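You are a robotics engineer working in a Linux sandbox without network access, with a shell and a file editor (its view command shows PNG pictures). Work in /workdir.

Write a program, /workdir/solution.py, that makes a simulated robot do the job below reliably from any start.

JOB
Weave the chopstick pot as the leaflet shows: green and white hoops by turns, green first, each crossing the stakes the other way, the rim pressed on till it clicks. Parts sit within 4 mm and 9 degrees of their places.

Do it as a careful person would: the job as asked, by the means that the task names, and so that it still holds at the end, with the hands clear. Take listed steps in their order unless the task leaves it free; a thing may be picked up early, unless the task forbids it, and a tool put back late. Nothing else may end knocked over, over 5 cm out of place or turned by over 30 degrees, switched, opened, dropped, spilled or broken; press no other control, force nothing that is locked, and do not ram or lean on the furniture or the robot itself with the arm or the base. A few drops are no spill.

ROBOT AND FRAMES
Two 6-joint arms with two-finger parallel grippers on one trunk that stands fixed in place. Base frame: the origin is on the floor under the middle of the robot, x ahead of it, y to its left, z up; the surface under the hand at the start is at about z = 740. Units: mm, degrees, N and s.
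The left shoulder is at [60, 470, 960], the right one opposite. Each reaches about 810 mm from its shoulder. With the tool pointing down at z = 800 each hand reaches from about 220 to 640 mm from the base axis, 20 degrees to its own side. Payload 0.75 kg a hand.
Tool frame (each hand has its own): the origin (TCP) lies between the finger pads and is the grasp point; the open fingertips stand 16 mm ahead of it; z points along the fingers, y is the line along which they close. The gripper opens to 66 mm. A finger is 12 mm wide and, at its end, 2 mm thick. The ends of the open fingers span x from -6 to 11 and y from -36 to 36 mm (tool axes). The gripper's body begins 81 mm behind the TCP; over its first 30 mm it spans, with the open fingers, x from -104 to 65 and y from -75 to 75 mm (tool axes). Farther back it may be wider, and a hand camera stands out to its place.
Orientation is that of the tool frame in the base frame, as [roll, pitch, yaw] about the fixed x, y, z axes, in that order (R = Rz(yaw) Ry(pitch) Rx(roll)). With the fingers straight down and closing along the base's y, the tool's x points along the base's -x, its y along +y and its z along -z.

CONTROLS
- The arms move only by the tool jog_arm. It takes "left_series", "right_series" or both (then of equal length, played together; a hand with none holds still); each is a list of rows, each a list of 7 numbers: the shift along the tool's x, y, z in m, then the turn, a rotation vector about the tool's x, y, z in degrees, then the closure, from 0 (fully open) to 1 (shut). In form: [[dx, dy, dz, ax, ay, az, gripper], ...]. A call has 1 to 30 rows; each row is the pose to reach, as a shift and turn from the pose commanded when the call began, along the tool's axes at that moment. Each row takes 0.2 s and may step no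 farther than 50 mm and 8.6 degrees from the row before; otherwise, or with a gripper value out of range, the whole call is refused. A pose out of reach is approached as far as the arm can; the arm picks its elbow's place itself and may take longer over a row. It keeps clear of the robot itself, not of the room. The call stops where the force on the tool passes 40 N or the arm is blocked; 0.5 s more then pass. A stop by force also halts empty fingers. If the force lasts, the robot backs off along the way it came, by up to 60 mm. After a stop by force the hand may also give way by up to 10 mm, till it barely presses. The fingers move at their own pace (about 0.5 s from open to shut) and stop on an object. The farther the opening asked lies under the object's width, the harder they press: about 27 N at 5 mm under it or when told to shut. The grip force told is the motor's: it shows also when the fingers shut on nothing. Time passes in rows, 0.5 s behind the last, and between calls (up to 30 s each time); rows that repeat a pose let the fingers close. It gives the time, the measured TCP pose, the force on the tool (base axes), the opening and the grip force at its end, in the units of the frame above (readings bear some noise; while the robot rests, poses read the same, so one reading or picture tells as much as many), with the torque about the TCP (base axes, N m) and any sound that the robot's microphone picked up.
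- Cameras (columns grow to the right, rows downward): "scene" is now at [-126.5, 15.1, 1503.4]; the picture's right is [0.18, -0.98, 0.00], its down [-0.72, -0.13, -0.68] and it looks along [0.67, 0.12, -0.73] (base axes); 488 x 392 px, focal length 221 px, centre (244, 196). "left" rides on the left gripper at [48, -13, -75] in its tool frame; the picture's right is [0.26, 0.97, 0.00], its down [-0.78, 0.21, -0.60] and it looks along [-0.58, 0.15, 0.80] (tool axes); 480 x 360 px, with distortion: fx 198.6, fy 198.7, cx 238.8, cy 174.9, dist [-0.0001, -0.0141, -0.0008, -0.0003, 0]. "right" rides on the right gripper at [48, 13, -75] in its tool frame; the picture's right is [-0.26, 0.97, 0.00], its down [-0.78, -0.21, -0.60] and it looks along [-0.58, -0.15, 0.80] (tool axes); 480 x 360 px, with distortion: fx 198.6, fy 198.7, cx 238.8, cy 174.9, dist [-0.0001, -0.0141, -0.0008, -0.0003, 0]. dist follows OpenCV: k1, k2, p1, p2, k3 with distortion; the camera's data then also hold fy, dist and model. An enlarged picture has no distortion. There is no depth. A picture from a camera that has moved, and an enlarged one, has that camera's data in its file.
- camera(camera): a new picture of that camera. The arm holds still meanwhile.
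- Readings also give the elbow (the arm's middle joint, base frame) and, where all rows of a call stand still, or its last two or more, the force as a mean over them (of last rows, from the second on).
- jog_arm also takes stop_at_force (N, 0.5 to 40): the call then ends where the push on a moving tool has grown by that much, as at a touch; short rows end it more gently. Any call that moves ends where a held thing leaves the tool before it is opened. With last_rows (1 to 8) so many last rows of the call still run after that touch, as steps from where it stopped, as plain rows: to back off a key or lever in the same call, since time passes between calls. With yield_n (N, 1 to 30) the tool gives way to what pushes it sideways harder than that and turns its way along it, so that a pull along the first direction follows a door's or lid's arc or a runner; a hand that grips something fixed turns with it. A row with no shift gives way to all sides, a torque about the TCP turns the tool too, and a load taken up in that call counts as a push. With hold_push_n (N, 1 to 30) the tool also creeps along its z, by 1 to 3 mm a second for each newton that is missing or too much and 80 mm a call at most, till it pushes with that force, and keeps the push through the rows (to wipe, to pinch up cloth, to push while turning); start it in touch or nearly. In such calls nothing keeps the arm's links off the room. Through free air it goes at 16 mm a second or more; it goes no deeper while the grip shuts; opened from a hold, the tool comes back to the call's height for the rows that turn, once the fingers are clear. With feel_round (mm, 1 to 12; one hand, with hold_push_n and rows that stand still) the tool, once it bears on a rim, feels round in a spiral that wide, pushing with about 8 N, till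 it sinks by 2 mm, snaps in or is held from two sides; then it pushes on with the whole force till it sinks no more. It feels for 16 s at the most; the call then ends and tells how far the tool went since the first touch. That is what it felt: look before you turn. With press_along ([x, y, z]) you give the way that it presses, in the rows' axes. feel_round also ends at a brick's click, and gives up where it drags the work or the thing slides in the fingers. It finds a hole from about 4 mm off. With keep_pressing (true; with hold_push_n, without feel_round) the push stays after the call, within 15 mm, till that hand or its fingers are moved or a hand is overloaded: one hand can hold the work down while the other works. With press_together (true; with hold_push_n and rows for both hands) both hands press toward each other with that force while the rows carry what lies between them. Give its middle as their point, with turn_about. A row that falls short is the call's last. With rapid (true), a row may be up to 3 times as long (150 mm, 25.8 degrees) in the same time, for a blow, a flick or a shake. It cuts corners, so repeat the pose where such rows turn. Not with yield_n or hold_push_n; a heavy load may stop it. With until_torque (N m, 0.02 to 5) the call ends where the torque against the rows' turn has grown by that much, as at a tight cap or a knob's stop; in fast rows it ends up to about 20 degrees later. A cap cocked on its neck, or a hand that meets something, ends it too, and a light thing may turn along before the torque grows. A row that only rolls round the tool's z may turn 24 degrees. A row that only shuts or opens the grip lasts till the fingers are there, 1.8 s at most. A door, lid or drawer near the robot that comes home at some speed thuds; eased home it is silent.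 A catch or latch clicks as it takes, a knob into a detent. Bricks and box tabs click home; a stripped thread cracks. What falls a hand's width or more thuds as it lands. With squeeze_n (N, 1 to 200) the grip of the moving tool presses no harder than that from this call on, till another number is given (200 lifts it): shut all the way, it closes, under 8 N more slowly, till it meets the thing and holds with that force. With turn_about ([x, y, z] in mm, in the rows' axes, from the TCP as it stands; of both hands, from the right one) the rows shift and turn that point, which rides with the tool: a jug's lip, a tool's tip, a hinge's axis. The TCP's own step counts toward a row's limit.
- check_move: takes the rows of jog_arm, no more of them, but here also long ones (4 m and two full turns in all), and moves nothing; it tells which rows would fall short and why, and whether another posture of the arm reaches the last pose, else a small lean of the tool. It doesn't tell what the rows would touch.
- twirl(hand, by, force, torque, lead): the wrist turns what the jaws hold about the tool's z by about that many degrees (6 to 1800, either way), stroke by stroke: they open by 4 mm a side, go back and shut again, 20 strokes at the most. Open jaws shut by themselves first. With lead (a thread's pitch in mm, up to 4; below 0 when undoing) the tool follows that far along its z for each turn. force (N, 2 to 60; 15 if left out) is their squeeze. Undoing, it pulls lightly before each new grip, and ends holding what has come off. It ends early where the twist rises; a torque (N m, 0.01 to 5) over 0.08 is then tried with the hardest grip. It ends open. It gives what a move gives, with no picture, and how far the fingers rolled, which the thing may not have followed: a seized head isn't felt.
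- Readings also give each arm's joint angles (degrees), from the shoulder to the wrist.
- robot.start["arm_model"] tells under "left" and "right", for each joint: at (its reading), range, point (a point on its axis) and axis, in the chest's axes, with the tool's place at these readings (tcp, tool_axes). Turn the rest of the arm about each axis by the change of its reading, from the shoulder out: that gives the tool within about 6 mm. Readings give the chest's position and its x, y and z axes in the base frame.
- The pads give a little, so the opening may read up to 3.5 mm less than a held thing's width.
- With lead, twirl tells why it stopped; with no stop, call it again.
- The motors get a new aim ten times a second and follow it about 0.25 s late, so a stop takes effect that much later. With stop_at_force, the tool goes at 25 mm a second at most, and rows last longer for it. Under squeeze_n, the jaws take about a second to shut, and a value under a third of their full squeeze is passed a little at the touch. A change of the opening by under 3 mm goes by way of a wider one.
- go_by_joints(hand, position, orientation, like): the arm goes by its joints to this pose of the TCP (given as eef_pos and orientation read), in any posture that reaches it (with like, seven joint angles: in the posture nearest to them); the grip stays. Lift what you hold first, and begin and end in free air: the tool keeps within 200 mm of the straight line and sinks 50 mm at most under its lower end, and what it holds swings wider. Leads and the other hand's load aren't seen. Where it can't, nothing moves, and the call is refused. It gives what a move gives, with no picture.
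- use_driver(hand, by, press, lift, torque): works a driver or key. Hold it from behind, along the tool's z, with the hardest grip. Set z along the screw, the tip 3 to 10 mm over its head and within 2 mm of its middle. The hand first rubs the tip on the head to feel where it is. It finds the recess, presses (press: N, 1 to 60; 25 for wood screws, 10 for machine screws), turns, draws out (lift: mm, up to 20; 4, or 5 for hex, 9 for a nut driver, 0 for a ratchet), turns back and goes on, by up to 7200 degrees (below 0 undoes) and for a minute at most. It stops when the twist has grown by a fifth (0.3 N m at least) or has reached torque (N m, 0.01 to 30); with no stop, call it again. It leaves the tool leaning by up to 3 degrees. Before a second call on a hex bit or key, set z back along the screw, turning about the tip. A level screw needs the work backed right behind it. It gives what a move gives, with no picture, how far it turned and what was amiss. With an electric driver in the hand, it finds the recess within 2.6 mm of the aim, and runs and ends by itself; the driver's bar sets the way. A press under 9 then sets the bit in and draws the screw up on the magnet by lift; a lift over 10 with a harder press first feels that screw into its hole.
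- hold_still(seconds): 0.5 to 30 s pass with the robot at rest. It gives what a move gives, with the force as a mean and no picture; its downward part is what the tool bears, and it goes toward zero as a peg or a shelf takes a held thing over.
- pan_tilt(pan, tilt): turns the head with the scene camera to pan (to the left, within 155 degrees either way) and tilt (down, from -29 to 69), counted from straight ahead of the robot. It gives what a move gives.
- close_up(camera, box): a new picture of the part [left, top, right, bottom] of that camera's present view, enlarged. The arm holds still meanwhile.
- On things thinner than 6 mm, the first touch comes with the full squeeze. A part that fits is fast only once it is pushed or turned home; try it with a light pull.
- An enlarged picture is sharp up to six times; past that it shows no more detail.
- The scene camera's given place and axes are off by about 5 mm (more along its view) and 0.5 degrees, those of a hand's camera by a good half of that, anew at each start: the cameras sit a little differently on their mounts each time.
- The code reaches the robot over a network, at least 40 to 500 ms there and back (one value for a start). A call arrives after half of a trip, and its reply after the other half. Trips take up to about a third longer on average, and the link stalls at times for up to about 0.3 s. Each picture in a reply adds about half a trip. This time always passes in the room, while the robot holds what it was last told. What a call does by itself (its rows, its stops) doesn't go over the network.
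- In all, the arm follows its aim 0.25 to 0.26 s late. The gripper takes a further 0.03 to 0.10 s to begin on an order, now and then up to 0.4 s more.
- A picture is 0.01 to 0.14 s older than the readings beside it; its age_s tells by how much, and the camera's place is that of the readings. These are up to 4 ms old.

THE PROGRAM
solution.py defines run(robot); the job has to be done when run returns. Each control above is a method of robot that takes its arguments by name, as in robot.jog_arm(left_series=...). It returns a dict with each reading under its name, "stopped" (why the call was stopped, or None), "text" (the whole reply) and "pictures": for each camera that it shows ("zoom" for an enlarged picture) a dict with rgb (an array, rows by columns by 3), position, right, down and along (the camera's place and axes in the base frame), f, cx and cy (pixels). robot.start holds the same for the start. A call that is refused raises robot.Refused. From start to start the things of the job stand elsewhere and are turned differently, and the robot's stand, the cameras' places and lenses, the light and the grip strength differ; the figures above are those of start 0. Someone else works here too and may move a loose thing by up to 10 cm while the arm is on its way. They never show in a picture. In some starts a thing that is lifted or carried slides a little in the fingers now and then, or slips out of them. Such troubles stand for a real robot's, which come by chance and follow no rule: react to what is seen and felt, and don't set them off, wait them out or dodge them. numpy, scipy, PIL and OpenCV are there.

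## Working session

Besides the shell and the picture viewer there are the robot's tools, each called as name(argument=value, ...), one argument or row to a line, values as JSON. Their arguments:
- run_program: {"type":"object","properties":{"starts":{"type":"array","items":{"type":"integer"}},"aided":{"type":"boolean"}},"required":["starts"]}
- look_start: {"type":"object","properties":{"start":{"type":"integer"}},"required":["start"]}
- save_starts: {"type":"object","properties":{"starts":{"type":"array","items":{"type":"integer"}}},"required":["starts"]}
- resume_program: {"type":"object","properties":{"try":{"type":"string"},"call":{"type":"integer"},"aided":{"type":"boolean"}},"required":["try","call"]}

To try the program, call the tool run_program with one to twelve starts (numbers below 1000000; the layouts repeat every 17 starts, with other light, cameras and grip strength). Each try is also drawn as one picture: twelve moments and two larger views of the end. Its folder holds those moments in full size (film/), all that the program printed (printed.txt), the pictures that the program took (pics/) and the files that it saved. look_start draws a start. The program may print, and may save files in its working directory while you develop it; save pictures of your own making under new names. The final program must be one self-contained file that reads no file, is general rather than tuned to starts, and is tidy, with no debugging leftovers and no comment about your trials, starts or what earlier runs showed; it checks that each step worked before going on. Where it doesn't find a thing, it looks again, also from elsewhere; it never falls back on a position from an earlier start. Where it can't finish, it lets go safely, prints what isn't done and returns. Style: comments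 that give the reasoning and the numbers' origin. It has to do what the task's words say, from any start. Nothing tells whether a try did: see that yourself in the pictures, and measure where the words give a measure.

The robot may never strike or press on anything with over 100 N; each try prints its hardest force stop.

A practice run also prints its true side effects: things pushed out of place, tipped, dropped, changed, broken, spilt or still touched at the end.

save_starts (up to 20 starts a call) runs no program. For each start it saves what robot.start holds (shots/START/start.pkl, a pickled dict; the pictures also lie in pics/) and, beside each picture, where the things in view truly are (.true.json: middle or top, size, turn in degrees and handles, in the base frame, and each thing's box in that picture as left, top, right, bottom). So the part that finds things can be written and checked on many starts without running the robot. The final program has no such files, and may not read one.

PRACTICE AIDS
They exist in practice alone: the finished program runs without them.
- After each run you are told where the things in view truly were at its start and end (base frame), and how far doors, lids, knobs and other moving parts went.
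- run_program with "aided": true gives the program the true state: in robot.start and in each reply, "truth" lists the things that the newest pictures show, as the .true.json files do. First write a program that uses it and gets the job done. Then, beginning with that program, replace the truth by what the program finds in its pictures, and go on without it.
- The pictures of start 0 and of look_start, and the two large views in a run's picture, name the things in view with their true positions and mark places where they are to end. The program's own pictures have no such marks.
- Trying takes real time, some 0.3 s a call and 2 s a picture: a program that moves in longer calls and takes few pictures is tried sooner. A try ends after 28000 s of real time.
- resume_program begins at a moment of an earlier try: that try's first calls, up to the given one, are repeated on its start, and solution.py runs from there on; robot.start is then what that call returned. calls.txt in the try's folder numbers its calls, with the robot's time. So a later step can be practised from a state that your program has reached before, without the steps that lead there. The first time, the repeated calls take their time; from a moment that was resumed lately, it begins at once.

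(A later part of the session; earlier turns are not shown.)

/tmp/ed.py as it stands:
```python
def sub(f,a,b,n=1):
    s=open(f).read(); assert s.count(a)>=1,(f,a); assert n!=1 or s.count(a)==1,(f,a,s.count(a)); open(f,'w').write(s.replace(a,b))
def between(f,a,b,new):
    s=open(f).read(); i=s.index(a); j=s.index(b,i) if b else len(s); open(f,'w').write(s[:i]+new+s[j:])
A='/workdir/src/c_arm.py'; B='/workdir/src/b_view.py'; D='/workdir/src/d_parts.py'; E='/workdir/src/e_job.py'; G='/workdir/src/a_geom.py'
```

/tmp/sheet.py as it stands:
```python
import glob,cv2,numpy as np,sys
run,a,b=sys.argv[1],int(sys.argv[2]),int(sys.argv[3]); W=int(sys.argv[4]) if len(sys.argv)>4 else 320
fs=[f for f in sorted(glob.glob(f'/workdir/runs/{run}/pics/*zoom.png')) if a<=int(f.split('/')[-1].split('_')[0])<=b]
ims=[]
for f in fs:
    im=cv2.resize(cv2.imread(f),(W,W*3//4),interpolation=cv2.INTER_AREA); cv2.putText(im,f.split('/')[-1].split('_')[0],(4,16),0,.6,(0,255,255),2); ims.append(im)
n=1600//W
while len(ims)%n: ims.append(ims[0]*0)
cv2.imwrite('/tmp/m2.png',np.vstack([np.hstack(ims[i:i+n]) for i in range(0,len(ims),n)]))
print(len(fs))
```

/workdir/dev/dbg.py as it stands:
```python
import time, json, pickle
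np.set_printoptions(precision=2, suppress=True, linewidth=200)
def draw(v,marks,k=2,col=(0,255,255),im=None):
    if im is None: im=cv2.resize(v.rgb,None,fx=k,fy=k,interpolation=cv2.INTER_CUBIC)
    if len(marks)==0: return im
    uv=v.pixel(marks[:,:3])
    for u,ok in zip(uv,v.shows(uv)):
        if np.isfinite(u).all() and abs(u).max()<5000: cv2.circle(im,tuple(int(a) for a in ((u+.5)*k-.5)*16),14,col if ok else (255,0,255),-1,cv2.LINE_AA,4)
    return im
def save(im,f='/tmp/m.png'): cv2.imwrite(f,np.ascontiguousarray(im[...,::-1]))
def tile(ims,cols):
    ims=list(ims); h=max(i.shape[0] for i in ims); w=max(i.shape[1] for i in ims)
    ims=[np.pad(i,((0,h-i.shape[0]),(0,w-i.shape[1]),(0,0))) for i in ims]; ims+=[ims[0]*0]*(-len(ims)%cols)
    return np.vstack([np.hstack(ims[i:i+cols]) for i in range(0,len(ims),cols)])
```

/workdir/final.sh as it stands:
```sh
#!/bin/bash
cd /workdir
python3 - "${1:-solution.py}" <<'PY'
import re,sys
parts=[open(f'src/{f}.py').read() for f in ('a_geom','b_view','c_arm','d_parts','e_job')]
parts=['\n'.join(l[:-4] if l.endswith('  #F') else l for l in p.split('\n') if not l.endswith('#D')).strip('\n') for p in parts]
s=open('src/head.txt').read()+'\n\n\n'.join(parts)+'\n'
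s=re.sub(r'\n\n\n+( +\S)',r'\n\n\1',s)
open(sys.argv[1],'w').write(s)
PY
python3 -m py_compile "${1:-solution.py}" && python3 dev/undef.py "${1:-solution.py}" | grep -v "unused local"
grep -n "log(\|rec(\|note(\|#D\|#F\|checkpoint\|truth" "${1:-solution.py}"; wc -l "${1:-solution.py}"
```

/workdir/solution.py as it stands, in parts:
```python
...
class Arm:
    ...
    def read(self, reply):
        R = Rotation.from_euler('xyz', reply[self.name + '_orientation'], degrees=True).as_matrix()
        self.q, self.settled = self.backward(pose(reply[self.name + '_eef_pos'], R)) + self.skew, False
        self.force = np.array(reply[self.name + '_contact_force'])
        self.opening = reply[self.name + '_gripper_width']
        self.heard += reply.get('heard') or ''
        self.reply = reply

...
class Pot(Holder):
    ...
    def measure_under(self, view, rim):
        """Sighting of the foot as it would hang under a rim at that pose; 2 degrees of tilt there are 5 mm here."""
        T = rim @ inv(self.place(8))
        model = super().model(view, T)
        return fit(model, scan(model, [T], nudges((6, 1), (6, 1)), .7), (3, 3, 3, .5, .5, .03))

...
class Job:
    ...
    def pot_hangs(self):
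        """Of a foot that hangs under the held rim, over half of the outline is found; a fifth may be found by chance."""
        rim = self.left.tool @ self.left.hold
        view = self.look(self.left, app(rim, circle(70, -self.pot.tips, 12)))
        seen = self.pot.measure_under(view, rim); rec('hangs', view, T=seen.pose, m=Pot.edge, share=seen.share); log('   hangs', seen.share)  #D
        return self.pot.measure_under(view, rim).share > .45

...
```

run_program(
  starts=[66,60],
)

```text
start 66: the program ran to its end; ended at 1247 s after 730 calls; force stops 0; side effects: none; picture: runs/037_start66/film.png
truly, at the start (base frame, mm): wooden pot foot middle [409.0, 137.0, 753.0], turned 170.0 degrees; bamboo stake middle [221.0, 259.0, 821.0], turned -90.0 degrees; bamboo stake middle [222.0, 235.0, 821.0], turned -90.0 degrees; bamboo stake middle [222.0, 203.0, 821.0], turned -90.0 degrees; bamboo stake middle [222.0, 179.0, 821.0], turned -90.0 degrees; bamboo stake middle [222.0, 147.0, 821.0], turned -90.0 degrees; bamboo stake middle [222.0, 123.0, 821.0], turned -90.0 degrees; bamboo stake middle [222.0, 95.0, 821.0], turned -90.0 degrees; bamboo stake middle [222.0, 63.0, 821.0], turned -90.0 degrees; strap hoop middle [221.0, 336.0, 747.0], turned -89.0 degrees; strap hoop middle [235.0, -32.0, 747.0], turned 42.0 degrees; strap hoop middle [231.0, 455.0, 747.0], turned 47.0 degrees; strap hoop middle [295.0, -306.0, 747.0], turned -21.0 degrees; strap hoop middle [362.0, 338.0, 747.0], turned 66.0 degrees; strap hoop middle [368.0, -85.0, 747.0], turned -17.0 degrees; strap hoop middle [364.0, 508.0, 747.0], turned 14.0 degrees
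truly, at the end (base frame, mm): wooden pot foot middle [408.0, 139.0, 753.0], turned 169.0 degrees; bamboo stake middle [429.0, 106.0, 820.0], turned -57.0 degrees; bamboo stake middle [446.0, 131.0, 819.0], turned 169.0 degrees; bamboo stake middle [401.0, 101.0, 820.0], turned -102.0 degrees; bamboo stake middle [440.0, 160.0, 819.0], turned -146.0 degrees; bamboo stake middle [376.0, 118.0, 819.0], turned -147.0 degrees; bamboo stake middle [416.0, 175.0, 820.0], turned -101.0 degrees; bamboo stake middle [371.0, 146.0, 819.0], turned 169.0 degrees; bamboo stake middle [387.0, 170.0, 819.0], turned 124.0 degrees; strap hoop middle [408.0, 137.0, 863.0], turned -57.0 degrees; strap hoop middle [407.0, 138.0, 788.0], turned 79.0 degrees; strap hoop middle [408.0, 137.0, 833.0], turned 123.0 degrees; strap hoop middle [408.0, 136.0, 848.0], turned -14.0 degrees; strap hoop middle [408.0, 139.0, 773.0], turned 33.0 degrees; strap hoop middle [409.0, 138.0, 818.0], turned -14.0 degrees; strap hoop middle [408.0, 138.0, 803.0], turned 33.0 degrees
The pot is woven, and its rim has clicked.
calls 730 time 1246.7

start 60: the program ran to its end; ended at 1391 s after 747 calls; force stops 0; side effects: none; picture: runs/037_start60/film.png
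truly, at the start (base frame, mm): wooden pot foot middle [559.0, 46.0, 753.0], turned -73.0 degrees; bamboo stake middle [331.0, 108.0, 821.0], turned -84.0 degrees; bamboo stake middle [334.0, 83.0, 821.0], turned -84.0 degrees; bamboo stake middle [337.0, 52.0, 821.0], turned -84.0 degrees; bamboo stake middle [339.0, 27.0, 821.0], turned -84.0 degrees; bamboo stake middle [342.0, -4.0, 821.0], turned -84.0 degrees; bamboo stake middle [344.0, -28.0, 821.0], turned -84.0 degrees; bamboo stake middle [347.0, -56.0, 821.0], turned -84.0 degrees; bamboo stake middle [350.0, -88.0, 821.0], turned -84.0 degrees; strap hoop middle [332.0, 271.0, 747.0], turned -102.0 degrees; strap hoop middle [366.0, -203.0, 747.0], turned -86.0 degrees; strap hoop middle [405.0, 454.0, 747.0], turned 79.0 degrees; strap hoop middle [357.0, -324.0, 747.0], turned 125.0 degrees; strap hoop middle [500.0, 207.0, 747.0], turned -67.0 degrees; strap hoop middle [487.0, -95.0, 747.0], turned -106.0 degrees; strap hoop middle [605.0, 354.0, 747.0], turned 148.0 degrees
truly, at the end (base frame, mm): wooden pot foot middle [463.0, 169.0, 753.0], turned -97.0 degrees; bamboo stake middle [487.0, 139.0, 819.0], turned -52.0 degrees; bamboo stake middle [500.0, 164.0, 819.0], turned 173.0 degrees; bamboo stake middle [458.0, 131.0, 819.0], turned -96.0 degrees; bamboo stake middle [492.0, 192.0, 819.0], turned -142.0 degrees; bamboo stake middle [433.0, 145.0, 820.0], turned -142.0 degrees; bamboo stake middle [467.0, 206.0, 820.0], turned -97.0 degrees; bamboo stake middle [424.0, 173.0, 820.0], turned 173.0 degrees; bamboo stake middle [439.0, 198.0, 819.0], turned 128.0 degrees; strap hoop middle [464.0, 167.0, 863.0], turned -50.0 degrees; strap hoop middle [461.0, 168.0, 818.0], turned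 174.0 degrees; strap hoop middle [461.0, 169.0, 833.0], turned 39.0 degrees; strap hoop middle [461.0, 168.0, 848.0], turned 173.0 degrees; strap hoop middle [462.0, 170.0, 773.0], turned -52.0 degrees; strap hoop middle [462.0, 167.0, 788.0], turned -96.0 degrees; strap hoop middle [461.0, 168.0, 803.0], turned 126.0 degrees
The pot is woven, and its rim has clicked.
calls 747 time 1391.2
```

```bash
cd /workdir; for s in 66 60; do echo == $s; awk '/weave 8 rim/{f=1} f' runs/037_start$s/log.txt | grep -v "trim" | cut -c1-150 | head -50; done; python3 dev/show.py 037_start66 't in ("hangs","woven")' 4; cp /tmp/m.png /tmp/ma.png;  python3 dev/show.py 037_start60 't in ("hangs","woven")' 4; python3 -c "
import cv2,numpy as np
a,b=cv2.imread('/tmp/ma.png'),cv2.imread('/tmp/m.png'); cv2.imwrite('/tmp/m2.png',np.vstack([a,b]))"
```

```text
== 66
 697  1186 weave 8 rim 390 [-48.74  37.07  69.93   2.25  71.51   0.95] side [ 4.12 36.98  4.19]
 699  1192     see left foot [406.39 142.04 765.97  -0.13  -0.21  36.83] moved [-0.63 -0.72  0.61  0.31  0.23  4.07] 0.52 [ 0.99  0.01  0.3  -2.61 -0.
 701  1194     held rim [ 0.26 -0.15 -0.03 -0.49  0.54 -0.6 ] 0.94 12.6
 708  1206      poised [-0.92  1.81] 14.21
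 710  1209      poised [-0.06 -0.1 ] 14.15
 710  1209    poised [-0.44 -1.03 14.13 -1.73  0.8   0.15]
 711  1211    down [-0.3  -0.2  -2.42  0.04  0.11  0.15] [-5.4  5.6  1.5]
 712  1211     held rim [-0.05 -0.14 -0.27  0.81  0.24 -0.49] 0.83 12.6
 712  1211    seen [-0.28 -0.25 -2.83  0.83  0.36 -0.33] -3.39 -2.28
 713  1212    down [-0.01  0.19 -5.73  1.32  0.17 -0.35] [-10.2  11.6  -0.4]
 714  1212     held rim [ 0.    0.01  0.13 -0.28 -0.03 -0.12] 0.85 12.6
 714  1212    seen [-0.05  0.42 -5.38  1.05  0.11 -0.43] -6.07 -4.68
 715  1214   !! left None ['heard: snap'] {'heard': 'snap'}
 716  1214     held rim [-0.07 -0.09  0.59 -1.44 -0.39 -3.41] 0.92 12.6
 716  1214    SPOIL 5 [-5.1  3.8  3.9] snap
 718  1219    hangs 0.49
 719  1224    set back [-1.41 -0.31 -0.58  0.05 -0.53  0.28] [ 3.  -4.2  3.5]
 719  1224    deep [-1.01 -1.5  -6.15 -0.8  -0.07 -4.15] [ 3.  -4.2  3.5]
 721  1228 --- step
 723  1230   rim [-0.76 -3.11 -2.   -0.39 -0.03  4.42] 0.83
 729  1242 rise left [ 0.01  0.27  0.71  0.21 -0.21 -0.08]
== 60
 718  1333 weave 8 rim 360 [-41.2   41.04  63.65   1.63  74.38  12.32] side [ 4.04 36.88  4.23]
 720  1338     see left foot [462.88 169.23 765.85  -0.54   0.15  37.28] moved [-0.19 -0.   -0.57  0.06  0.02 -0.14] 0.54 [ 0.56  0.23 -0.44 -2.14  0.
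 722  1341     held rim [ 0.26  0.24 -0.41  0.17  0.23 -5.25] 0.85 12.7
 729  1353      poised [-0.64 -0.47] 14.9
 729  1353    poised [-0.53 -1.18 14.88 -1.43 -0.25 -0.08]
 730  1356    down [-1.34 -0.57 -3.54  0.26  0.06 -0.06] [-5.8  4.2  1.5]
 731  1356     held rim [ 0.03  0.13  0.14 -0.15  0.03 -1.54] 0.89 12.7
 731  1356    seen [-1.07 -0.81 -3.65  0.09  0.19 -1.7 ] -3.78 -3.52
 732  1358   !! left None ['heard: snap'] {'heard': 'snap'}
 733  1358     held rim [-0.12 -0.02  0.81 -0.02 -1.43 -0.12] 0.89 12.7
 733  1358    SPOIL 5 [-10.8   8.4   0.9] snap
 735  1363    hangs 0.86
 736  1368    set back [-0.02 -1.45 -0.47 -0.06 -0.12 -0.27] [ 3.6 -2.2  6. ]
 736  1368    deep [-3.08 -0.36 -5.44  0.27 -1.23 -1.63] [ 3.6 -2.2  6. ]
 738  1372 --- step
 740  1374   rim [-3.88 -0.87 -0.17 -0.4  -0.29 -0.18] 0.89
 746  1386 rise left [ 0.11  0.22  0.67 -0.11 -0.25  0.25]
3
3
```

View /tmp/m2.png

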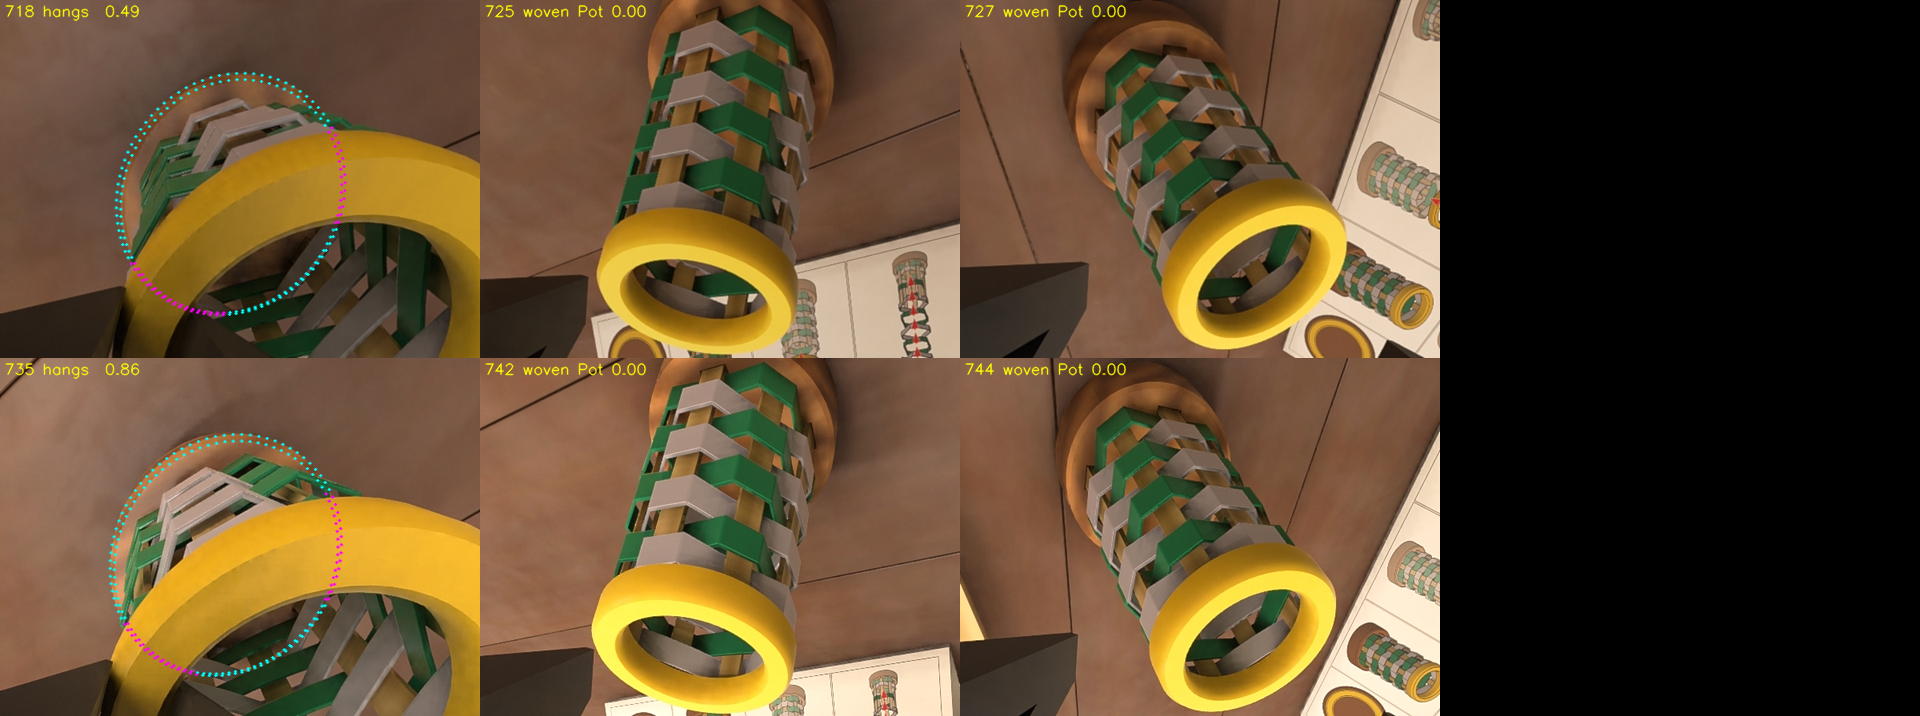

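```bash
cd /workdir; python3 - <<'E'
exec(open('/tmp/ed.py').read())
sub(E,'''"""Of a foot that hangs under the held rim, over half of the outline is found; a fifth may be found by chance."""''','''"""Of a foot that hangs under the held rim, half of the outline is found, or more; by chance, a fifth."""''')
sub(E,'''measure_under(view, rim).share > .45''','''measure_under(view, rim).share > .35''')
E
./final.sh; diff /tmp/solution_035.py solution.py; cp solution.py /tmp/solution_038.py; rm -rf /tmp/src_038; cp -r src /tmp/src_038
```

```text
unused def run
212:        log = np.log(cv2.GaussianBlur(self.rgb.astype(np.float32), (0, 0), .8) + 12)
1973 solution.py
1043a1044,1049
>     def measure_under(self, view, rim):
>         """Sighting of the foot as it would hang under a rim at that pose; 2 degrees of tilt there are 5 mm here."""
>         T = rim @ inv(self.place(8))
>         model = super().model(view, T)
>         return fit(model, scan(model, [T], nudges((6, 1), (6, 1)), .7), (3, 3, 3, .5, .5, .03))
> 
1767a1774
>         arm.travel(self.lookout(goal(ring.hover + 7, turn)))
1769,1771d1775
<             # To see the pot in full, the rim is held 85 mm to its side.
<             aside = pose([0, 85 * np.sign(arm.hold[1, 3]) * isinstance(ring, Rim), 0])
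<             arm.travel(arm.within(goal(ring.hover + 21, turn) @ aside))
1785c1789
<                 if not seen or gaps().max() < -2.5 or np.ptp(gaps()) > 3.5:
---
>                 if self.clicked or not seen or gaps().max() < -2.5 or np.ptp(gaps()) > 3.5:
1787c1791,1792
<             if seen and gaps().max() < -2.5 and np.ptp(gaps()) < 4.5:
---
>             over = seen and gaps().max() < -2.5 and np.ptp(gaps()) < 4.5
>             if over or not self.lift_off(goal(ring.hover + 7, turn)):
1789d1793
<             arm.move(goal(ring.hover + 7, turn), step=8, free=False)
1796a1801,1825
>     def lookout(self, T):
>         """From a pose over the pot, one that shows it in full; for that the rim is held 85 mm to its side."""
>         arm = self.left
>         return arm.within(raised(T, 14) @ pose([0, 85 * np.sign(arm.hold[1, 3]) * isinstance(arm.held, Rim), 0]))
> 
>     def lift_off(self, T):
>         """Lifts the held ring off the stakes to pose T, and goes on to the lookout. Returns whether it came off.
> 
>         The rim may go home while it is still in the fingers. If the pot then comes along, it is set back.
>         """
>         arm, start = self.left, self.left.tool
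>         if self.clicked:
>             return False
>         arm.move(T, self.lookout(T), step=8, free=False)
>         if self.clicked or isinstance(arm.held, Rim) and self.pot_hangs():
>             arm.move(T, start, step=8, free=False)
>             return False
>         return True
> 
>     def pot_hangs(self):
>         """Of a foot that hangs under the held rim, half of the outline is found, or more; by chance, a fifth."""
>         rim = self.left.tool @ self.left.hold
>         view = self.look(self.left, app(rim, circle(70, -self.pot.tips, 12)))
>         return self.pot.measure_under(view, rim).share > .35
> 
1883,1884c1912,1916
<         arm.move(raised(T, 35), step=8, free=False)
<         self.check_ring(arm)
---
>         if self.lift_off(raised(T, 30)):
>             self.check_ring(arm)
>         else:
>             self.count_on(rim)
>             self.let_go(arm)
1888c1920
<         return any(sound in self.left.heard for sound in ('click', 'snap'))
---
>         return len(self.pot.rings) >= 8 and any(sound in self.left.heard for sound in ('click', 'snap'))
```

run_program(
  starts=[67,68,69,70,71,72],
)

```text
start 67: the program ran to its end; ended at 1170 s after 581 calls; force stops 0; side effects: none; picture: runs/038_start67/film.png
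truly, at the start (base frame, mm): wooden pot foot middle [489.0, 231.0, 753.0], turned -8.0 degrees; bamboo stake middle [295.0, 353.0, 821.0], turned -104.0 degrees; bamboo stake middle [290.0, 330.0, 821.0], turned -104.0 degrees; bamboo stake middle [282.0, 299.0, 821.0], turned -104.0 degrees; bamboo stake middle [276.0, 275.0, 821.0], turned -104.0 degrees; bamboo stake middle [269.0, 245.0, 821.0], turned -104.0 degrees; bamboo stake middle [263.0, 221.0, 821.0], turned -104.0 degrees; bamboo stake middle [256.0, 194.0, 821.0], turned -104.0 degrees; bamboo stake middle [249.0, 163.0, 821.0], turned -104.0 degrees; strap hoop middle [401.0, 348.0, 747.0], turned -179.0 degrees; strap hoop middle [290.0, 11.0, 747.0], turned -96.0 degrees; strap hoop middle [301.0, 482.0, 747.0], turned -39.0 degrees; strap hoop middle [345.0, -153.0, 747.0], turned -27.0 degrees; strap hoop middle [554.0, 391.0, 747.0], turned 177.0 degrees; strap hoop middle [462.0, 86.0, 747.0], turned -9.0 degrees; strap hoop middle [428.0, 546.0, 747.0], turned 175.0 degrees
truly, at the end (base frame, mm): wooden pot foot middle [484.0, 235.0, 753.0], turned -10.0 degrees; bamboo stake middle [521.0, 229.0, 819.0], turned 170.0 degrees; bamboo stake middle [506.0, 204.0, 819.0], turned -55.0 degrees; bamboo stake middle [516.0, 257.0, 819.0], turned -145.0 degrees; bamboo stake middle [478.0, 198.0, 819.0], turned -100.0 degrees; bamboo stake middle [491.0, 273.0, 819.0], turned -100.0 degrees; bamboo stake middle [453.0, 213.0, 819.0], turned -145.0 degrees; bamboo stake middle [462.0, 267.0, 819.0], turned -55.0 degrees; bamboo stake middle [447.0, 242.0, 819.0], turned 170.0 degrees; strap hoop middle [483.0, 236.0, 863.0], turned 125.0 degrees; strap hoop middle [483.0, 236.0, 788.0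], turned -100.0 degrees; strap hoop middle [484.0, 234.0, 773.0], turned -55.0 degrees; strap hoop middle [483.0, 235.0, 848.0], turned -7.0 degrees; strap hoop middle [483.0, 235.0, 803.0], turned -145.0 degrees; strap hoop middle [484.0, 236.0, 818.0], turned -10.0 degrees; strap hoop middle [484.0, 236.0, 833.0], turned -145.0 degrees
Trying again: the white hoop is not where it was.
The pot is woven, and its rim has clicked.

start 68: the program ran to its end; ended at 1214 s after 718 calls; force stops 0; side effects: none; picture: runs/038_start68/film.png
truly, at the start (base frame, mm): wooden pot foot middle [526.0, 181.0, 753.0], turned 86.0 degrees; bamboo stake middle [310.0, 258.0, 821.0], turned -68.0 degrees; bamboo stake middle [319.0, 235.0, 821.0], turned -68.0 degrees; bamboo stake middle [331.0, 206.0, 821.0], turned -68.0 degrees; bamboo stake middle [340.0, 183.0, 821.0], turned -68.0 degrees; bamboo stake middle [351.0, 154.0, 821.0], turned -68.0 degrees; bamboo stake middle [360.0, 131.0, 821.0], turned -68.0 degrees; bamboo stake middle [371.0, 105.0, 821.0], turned -68.0 degrees; bamboo stake middle [382.0, 76.0, 821.0], turned -68.0 degrees; strap hoop middle [316.0, 427.0, 747.0], turned 166.0 degrees; strap hoop middle [322.0, -92.0, 747.0], turned 7.0 degrees; strap hoop middle [352.0, 580.0, 747.0], turned -101.0 degrees; strap hoop middle [358.0, -214.0, 747.0], turned 179.0 degrees; strap hoop middle [576.0, 377.0, 747.0], turned -9.0 degrees; strap hoop middle [449.0, -60.0, 747.0], turned -26.0 degrees; strap hoop middle [583.0, 504.0, 747.0], turned -68.0 degrees
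truly, at the end (base frame, mm): wooden pot foot middle [493.0, 209.0, 753.0], turned 86.0 degrees; bamboo stake middle [518.0, 180.0, 819.0], turned -49.0 degrees; bamboo stake middle [531.0, 206.0, 819.0], turned 176.0 degrees; bamboo stake middle [491.0, 171.0, 819.0], turned -94.0 degrees; bamboo stake middle [522.0, 234.0, 819.0], turned -139.0 degrees; bamboo stake middle [465.0, 183.0, 819.0], turned -139.0 degrees; bamboo stake middle [496.0, 246.0, 819.0], turned -94.0 degrees; bamboo stake middle [455.0, 211.0, 819.0], turned 176.0 degrees; bamboo stake middle [469.0, 237.0, 819.0], turned 131.0 degrees; strap hoop middle [494.0, 208.0, 773.0], turned 132.0 degrees; strap hoop middle [492.0, 209.0, 788.0], turned -94.0 degrees; strap hoop middle [491.0, 210.0, 863.0], turned -139.0 degrees; strap hoop middle [493.0, 210.0, 848.0], turned 176.0 degrees; strap hoop middle [492.0, 209.0, 803.0], turned -48.0 degrees; strap hoop middle [492.0, 210.0, 818.0], turned -94.0 degrees; strap hoop middle [491.0, 209.0, 833.0], turned -49.0 degrees
Trying again: the fingers missed the white hoop.
The pot is woven, and its rim has clicked.

start 69: the program ran to its end; ended at 1315 s after 755 calls; force stops 0; side effects: none; picture: runs/038_start69/film.png
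truly, at the start (base frame, mm): wooden pot foot middle [438.0, 22.0, 753.0], turned 45.0 degrees; bamboo stake middle [294.0, 195.0, 821.0], turned -89.0 degrees; bamboo stake middle [294.0, 171.0, 821.0], turned -89.0 degrees; bamboo stake middle [295.0, 139.0, 821.0], turned -89.0 degrees; bamboo stake middle [295.0, 115.0, 821.0], turned -89.0 degrees; bamboo stake middle [296.0, 83.0, 821.0], turned -89.0 degrees; bamboo stake middle [296.0, 59.0, 821.0], turned -89.0 degrees; bamboo stake middle [296.0, 31.0, 821.0], turned -89.0 degrees; bamboo stake middle [297.0, -1.0, 821.0], turned -89.0 degrees; strap hoop middle [338.0, 317.0, 747.0], turned -114.0 degrees; strap hoop middle [331.0, -155.0, 747.0], turned 81.0 degrees; strap hoop middle [368.0, 491.0, 747.0], turned -136.0 degrees; strap hoop middle [424.0, -289.0, 747.0], turned -63.0 degrees; strap hoop middle [615.0, 86.0, 747.0], turned 129.0 degrees; strap hoop middle [458.0, -152.0, 747.0], turned -7.0 degrees; strap hoop middle [495.0, 397.0, 747.0], turned 2.0 degrees
truly, at the end (base frame, mm): wooden pot foot middle [401.0, 105.0, 753.0], turned 45.0 degrees; bamboo stake middle [428.0, 78.0, 819.0], turned 135.0 degrees; bamboo stake middle [401.0, 67.0, 819.0], turned -90.0 degrees; bamboo stake middle [439.0, 105.0, 819.0], turned 180.0 degrees; bamboo stake middle [374.0, 78.0, 819.0], turned -135.0 degrees; bamboo stake middle [428.0, 131.0, 819.0], turned -135.0 degrees; bamboo stake middle [363.0, 105.0, 819.0], turned 180.0 degrees; bamboo stake middle [401.0, 143.0, 819.0], turned -90.0 degrees; bamboo stake middle [374.0, 132.0, 819.0], turned 135.0 degrees; strap hoop middle [400.0, 105.0, 833.0], turned -90.0 degrees; strap hoop middle [400.0, 104.0, 788.0], turned 136.0 degrees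; strap hoop middle [401.0, 104.0, 773.0], turned -180.0 degrees; strap hoop middle [551.0, -119.0, 776.0], turned 0.0 degrees; strap hoop middle [615.0, 86.0, 747.0], turned 129.0 degrees; strap hoop middle [401.0, 103.0, 818.0], turned -44.0 degrees; strap hoop middle [401.0, 104.0, 803.0], turned 1.0 degrees
Trying again: the white hoop has slipped from the fingers.
Trying again: the white hoop is nowhere near its old place.
Trying again: found no white hoop.
Trying again: found no white hoop.
Trying again: found no white hoop.
Trying again: found no white hoop.
Trying again: found no white hoop.
Trying again: found no white hoop.
Not done: 0 stakes and 3 hoops are missing, and the rim is not pressed on.

start 70: the program ran to its end; ended at 1231 s after 693 calls; force stops 0; side effects: none; picture: runs/038_start70/film.png
truly, at the start (base frame, mm): wooden pot foot middle [452.0, 68.0, 753.0], turned -174.0 degrees; bamboo stake middle [277.0, 233.0, 821.0], turned -96.0 degrees; bamboo stake middle [274.0, 208.0, 821.0], turned -96.0 degrees; bamboo stake middle [271.0, 177.0, 821.0], turned -96.0 degrees; bamboo stake middle [268.0, 153.0, 821.0], turned -96.0 degrees; bamboo stake middle [265.0, 121.0, 821.0], turned -96.0 degrees; bamboo stake middle [262.0, 97.0, 821.0], turned -96.0 degrees; bamboo stake middle [259.0, 69.0, 821.0], turned -96.0 degrees; bamboo stake middle [256.0, 38.0, 821.0], turned -96.0 degrees; strap hoop middle [411.0, 208.0, 747.0], turned 19.0 degrees; strap hoop middle [301.0, -96.0, 747.0], turned -88.0 degrees; strap hoop middle [332.0, 422.0, 747.0], turned -93.0 degrees; strap hoop middle [292.0, -298.0, 747.0], turned -54.0 degrees; strap hoop middle [573.0, 310.0, 747.0], turned -60.0 degrees; strap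 hoop middle [446.0, -160.0, 747.0], turned 5.0 degrees; strap hoop middle [439.0, 424.0, 747.0], turned -93.0 degrees
truly, at the end (base frame, mm): wooden pot foot middle [368.0, 91.0, 753.0], turned -172.0 degrees; bamboo stake middle [398.0, 69.0, 819.0], turned 143.0 degrees; bamboo stake middle [373.0, 53.0, 819.0], turned -82.0 degrees; bamboo stake middle [405.0, 97.0, 819.0], turned -171.0 degrees; bamboo stake middle [345.0, 61.0, 819.0], turned -127.0 degrees; bamboo stake middle [390.0, 122.0, 819.0], turned -127.0 degrees; bamboo stake middle [330.0, 86.0, 819.0], turned -172.0 degrees; bamboo stake middle [362.0, 129.0, 819.0], turned -82.0 degrees; bamboo stake middle [337.0, 114.0, 819.0], turned 143.0 degrees; strap hoop middle [367.0, 91.0, 773.0], turned 9.0 degrees; strap hoop middle [368.0, 90.0, 788.0], turned -123.0 degrees; strap hoop middle [367.0, 92.0, 863.0], turned -82.0 degrees; strap hoop middle [368.0, 90.0, 848.0], turned -40.0 degrees; strap hoop middle [367.0, 91.0, 803.0], turned -81.0 degrees; strap hoop middle [366.0, 90.0, 818.0], turned -36.0 degrees; strap hoop middle [367.0, 92.0, 833.0], turned -82.0 degrees
The pot is woven, and its rim has clicked.

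start 71: the program ran to its end; ended at 1286 s after 684 calls; force stops 0; side effects: none; picture: runs/038_start71/film.png
truly, at the start (base frame, mm): wooden pot foot middle [465.0, 210.0, 753.0], turned 4.0 degrees; bamboo stake middle [331.0, 222.0, 821.0], turned -115.0 degrees; bamboo stake middle [321.0, 200.0, 821.0], turned -115.0 degrees; bamboo stake middle [307.0, 172.0, 821.0], turned -115.0 degrees; bamboo stake middle [297.0, 149.0, 821.0], turned -115.0 degrees; bamboo stake middle [284.0, 121.0, 821.0], turned -115.0 degrees; bamboo stake middle [273.0, 99.0, 821.0], turned -115.0 degrees; bamboo stake middle [262.0, 73.0, 821.0], turned -115.0 degrees; bamboo stake middle [248.0, 45.0, 821.0], turned -115.0 degrees; strap hoop middle [260.0, 345.0, 747.0], turned -77.0 degrees; strap hoop middle [293.0, -44.0, 747.0], turned -84.0 degrees; strap hoop middle [310.0, 471.0, 747.0], turned 74.0 degrees; strap hoop middle [274.0, -171.0, 747.0], turned -36.0 degrees; strap hoop middle [450.0, 367.0, 747.0], turned 12.0 degrees; strap hoop middle [412.0, -49.0, 747.0], turned 170.0 degrees; strap hoop middle [575.0, 571.0, 747.0], turned -77.0 degrees
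truly, at the end (base frame, mm): wooden pot foot middle [460.0, 216.0, 753.0], turned 3.0 degrees; bamboo stake middle [488.0, 191.0, 819.0], turned -42.0 degrees; bamboo stake middle [498.0, 218.0, 819.0], turned -177.0 degrees; bamboo stake middle [462.0, 178.0, 819.0], turned -87.0 degrees; bamboo stake middle [485.0, 244.0, 819.0], turned -132.0 degrees; bamboo stake middle [434.0, 187.0, 819.0], turned -132.0 degrees; bamboo stake middle [458.0, 254.0, 819.0], turned -86.0 degrees; strap hoop middle [460.0, 216.0, 773.0], turned -88.0 degrees; strap hoop middle [459.0, 216.0, 788.0], turned -37.0 degrees; strap hoop middle [459.0, 217.0, 833.0], turned 4.0 degrees; strap hoop middle [459.0, 215.0, 848.0], turned -41.0 degrees; strap hoop middle [459.0, 218.0, 803.0], turned 3.0 degrees; strap hoop middle [458.0, 217.0, 818.0], turned 48.0 degrees; strap hoop middle [459.0, 217.0, 863.0], turned -175.0 degrees; strap hoop middle [459.0, 217.0, 878.0], turned 50.0 degrees; pot rim middle [460.0, 216.0, 894.0], turned -68.0 degrees
Trying again: the white hoop does not go over the stakes.
The pot is woven, and its rim has clicked.

start 72: the program ran to its end; ended at 1286 s after 756 calls; force stops 0; side effects: none; picture: runs/038_start72/film.png
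truly, at the start (base frame, mm): wooden pot foot middle [371.0, 114.0, 753.0], turned -22.0 degrees; bamboo stake middle [250.0, 137.0, 821.0], turned -86.0 degrees; bamboo stake middle [251.0, 113.0, 821.0], turned -86.0 degrees; bamboo stake middle [253.0, 81.0, 821.0], turned -86.0 degrees; bamboo stake middle [255.0, 57.0, 821.0], turned -86.0 degrees; bamboo stake middle [257.0, 26.0, 821.0], turned -86.0 degrees; bamboo stake middle [259.0, 1.0, 821.0], turned -86.0 degrees; bamboo stake middle [261.0, -27.0, 821.0], turned -86.0 degrees; bamboo stake middle [263.0, -58.0, 821.0], turned -86.0 degrees; strap hoop middle [280.0, 245.0, 747.0], turned -101.0 degrees; strap hoop middle [241.0, -162.0, 747.0], turned -74.0 degrees; strap hoop middle [266.0, 413.0, 747.0], turned 43.0 degrees; strap hoop middle [237.0, -309.0, 747.0], turned -54.0 degrees; strap hoop middle [497.0, 257.0, 747.0], turned 98.0 degrees; strap hoop middle [353.0, -41.0, 747.0], turned 171.0 degrees; strap hoop middle [523.0, 373.0, 747.0], turned 92.0 degrees
truly, at the end (base frame, mm): wooden pot foot middle [365.0, 121.0, 753.0], turned -23.0 degrees; bamboo stake middle [379.0, 85.0, 819.0], turned -68.0 degrees; bamboo stake middle [400.0, 106.0, 819.0], turned 157.0 degrees; bamboo stake middle [350.0, 85.0, 819.0], turned -113.0 degrees; bamboo stake middle [400.0, 135.0, 819.0], turned -158.0 degrees; bamboo stake middle [330.0, 106.0, 819.0], turned -158.0 degrees; bamboo stake middle [379.0, 156.0, 819.0], turned -113.0 degrees; bamboo stake middle [330.0, 135.0, 819.0], turned 157.0 degrees; bamboo stake middle [350.0, 156.0, 820.0], turned 113.0 degrees; strap hoop middle [364.0, 119.0, 863.0], turned -67.0 degrees; strap hoop middle [363.0, 122.0, 818.0], turned -112.0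 degrees; strap hoop middle [364.0, 121.0, 773.0], turned 22.0 degrees; strap hoop middle [365.0, 119.0, 848.0], turned -112.0 degrees; strap hoop middle [364.0, 122.0, 803.0], turned 112.0 degrees; strap hoop middle [364.0, 120.0, 788.0], turned 158.0 degrees; strap hoop middle [364.0, 119.0, 833.0], turned 113.0 degrees
Trying again: the white hoop is not where it was.
Trying again: the rim has not clicked.
The pot is woven, and its rim has clicked.
```

View /workdir/runs/038_start69/film.png

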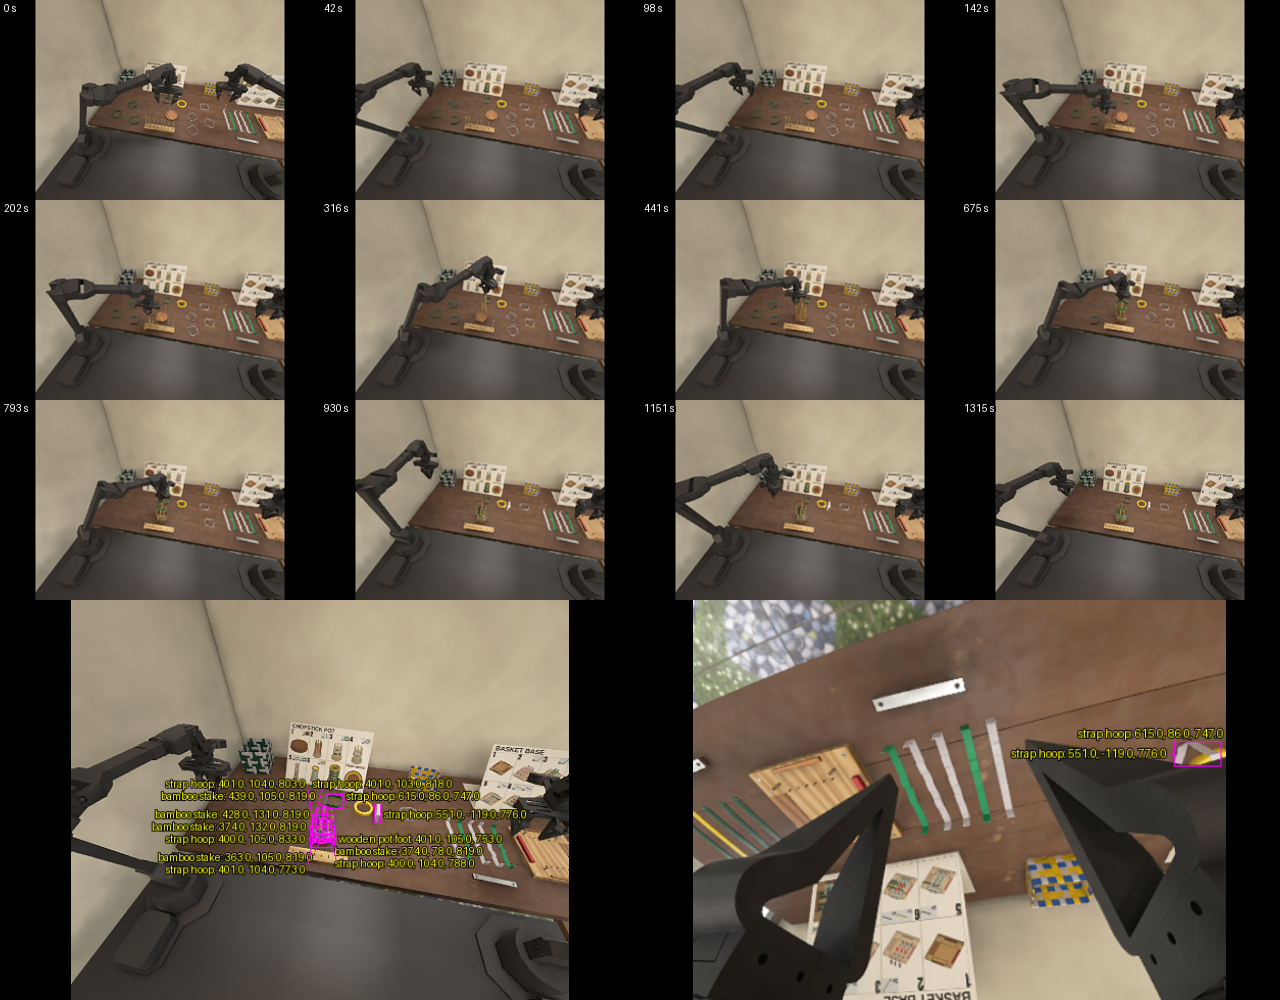

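```bash
cd /workdir; grep -n go_by runs/038_start69/calls.txt; ls runs/038_start69/pics | grep "zoom.png" | tail -150 | cut -d_ -f1 | tr '\n' ' '
```

```text
1:1 0.8 s go_by_joints
2:2 1.6 s go_by_joints
493:493 831.4 s go_by_joints
501:501 844.5 s go_by_joints
544:544 928.4 s go_by_joints
586:586 1004.6 s go_by_joints
628:628 1080.7 s go_by_joints
670:670 1156.8 s go_by_joints
712:712 1233.6 s go_by_joints
754:754 1310.4 s go_by_joints
450 451 455 458 460 465 472 475 477 482 484 486 487 491 493 494 496 497 501 503 505 513 515 517 518 522 524 526 527 531 534 536 541 546 549 551 556 558 560 562 564 566 569 572 574 576 578 580 582 585 587 589 591 593 595 600 602 604 606 608 610 613 615 617 619 621 623 625 629 631 633 635 637 639 643 645 647 649 651 653 656 659 661 663 665 667 669 672 674 676 678 680 682 686 688 690 693 695 697 700 702 704 706 708 710 712 715 717 719 721 724 726 730 732 734 736 738 740 743 745 747 749 751 753 755 759 761 763 765 767 769 773 775 777 779 781 783 786 788 790 792 794 797 799 802 804 806 808 810 812 
```

```bash
cd /workdir; python3 /tmp/sheet.py 038_start69 531 572 400; sed -n 478,502p runs/038_start69/calls.txt | tr '\n' ';'
```

```text
15
478 803.1 s jog_arm;479 805.0 s jog_arm;480 805.1 s close_up;481 810.8 s jog_arm;482 814.6 s jog_arm;483 814.7 s close_up;484 816.6 s jog_arm;485 816.6 s close_up;486 818.9 s jog_arm;487 820.5 s jog_arm;488 821.9 s jog_arm;489 823.7 s jog_arm;490 823.8 s close_up;491 828.0 s jog_arm;492 830.5 s jog_arm;493 831.4 s go_by_joints;494 833.8 s jog_arm;495 833.9 s close_up;496 837.1 s jog_arm;497 837.2 s close_up;498 842.4 s jog_arm;499 842.5 s close_up;500 843.7 s jog_arm;501 844.5 s go_by_joints;502 849.1 s jog_arm;
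```

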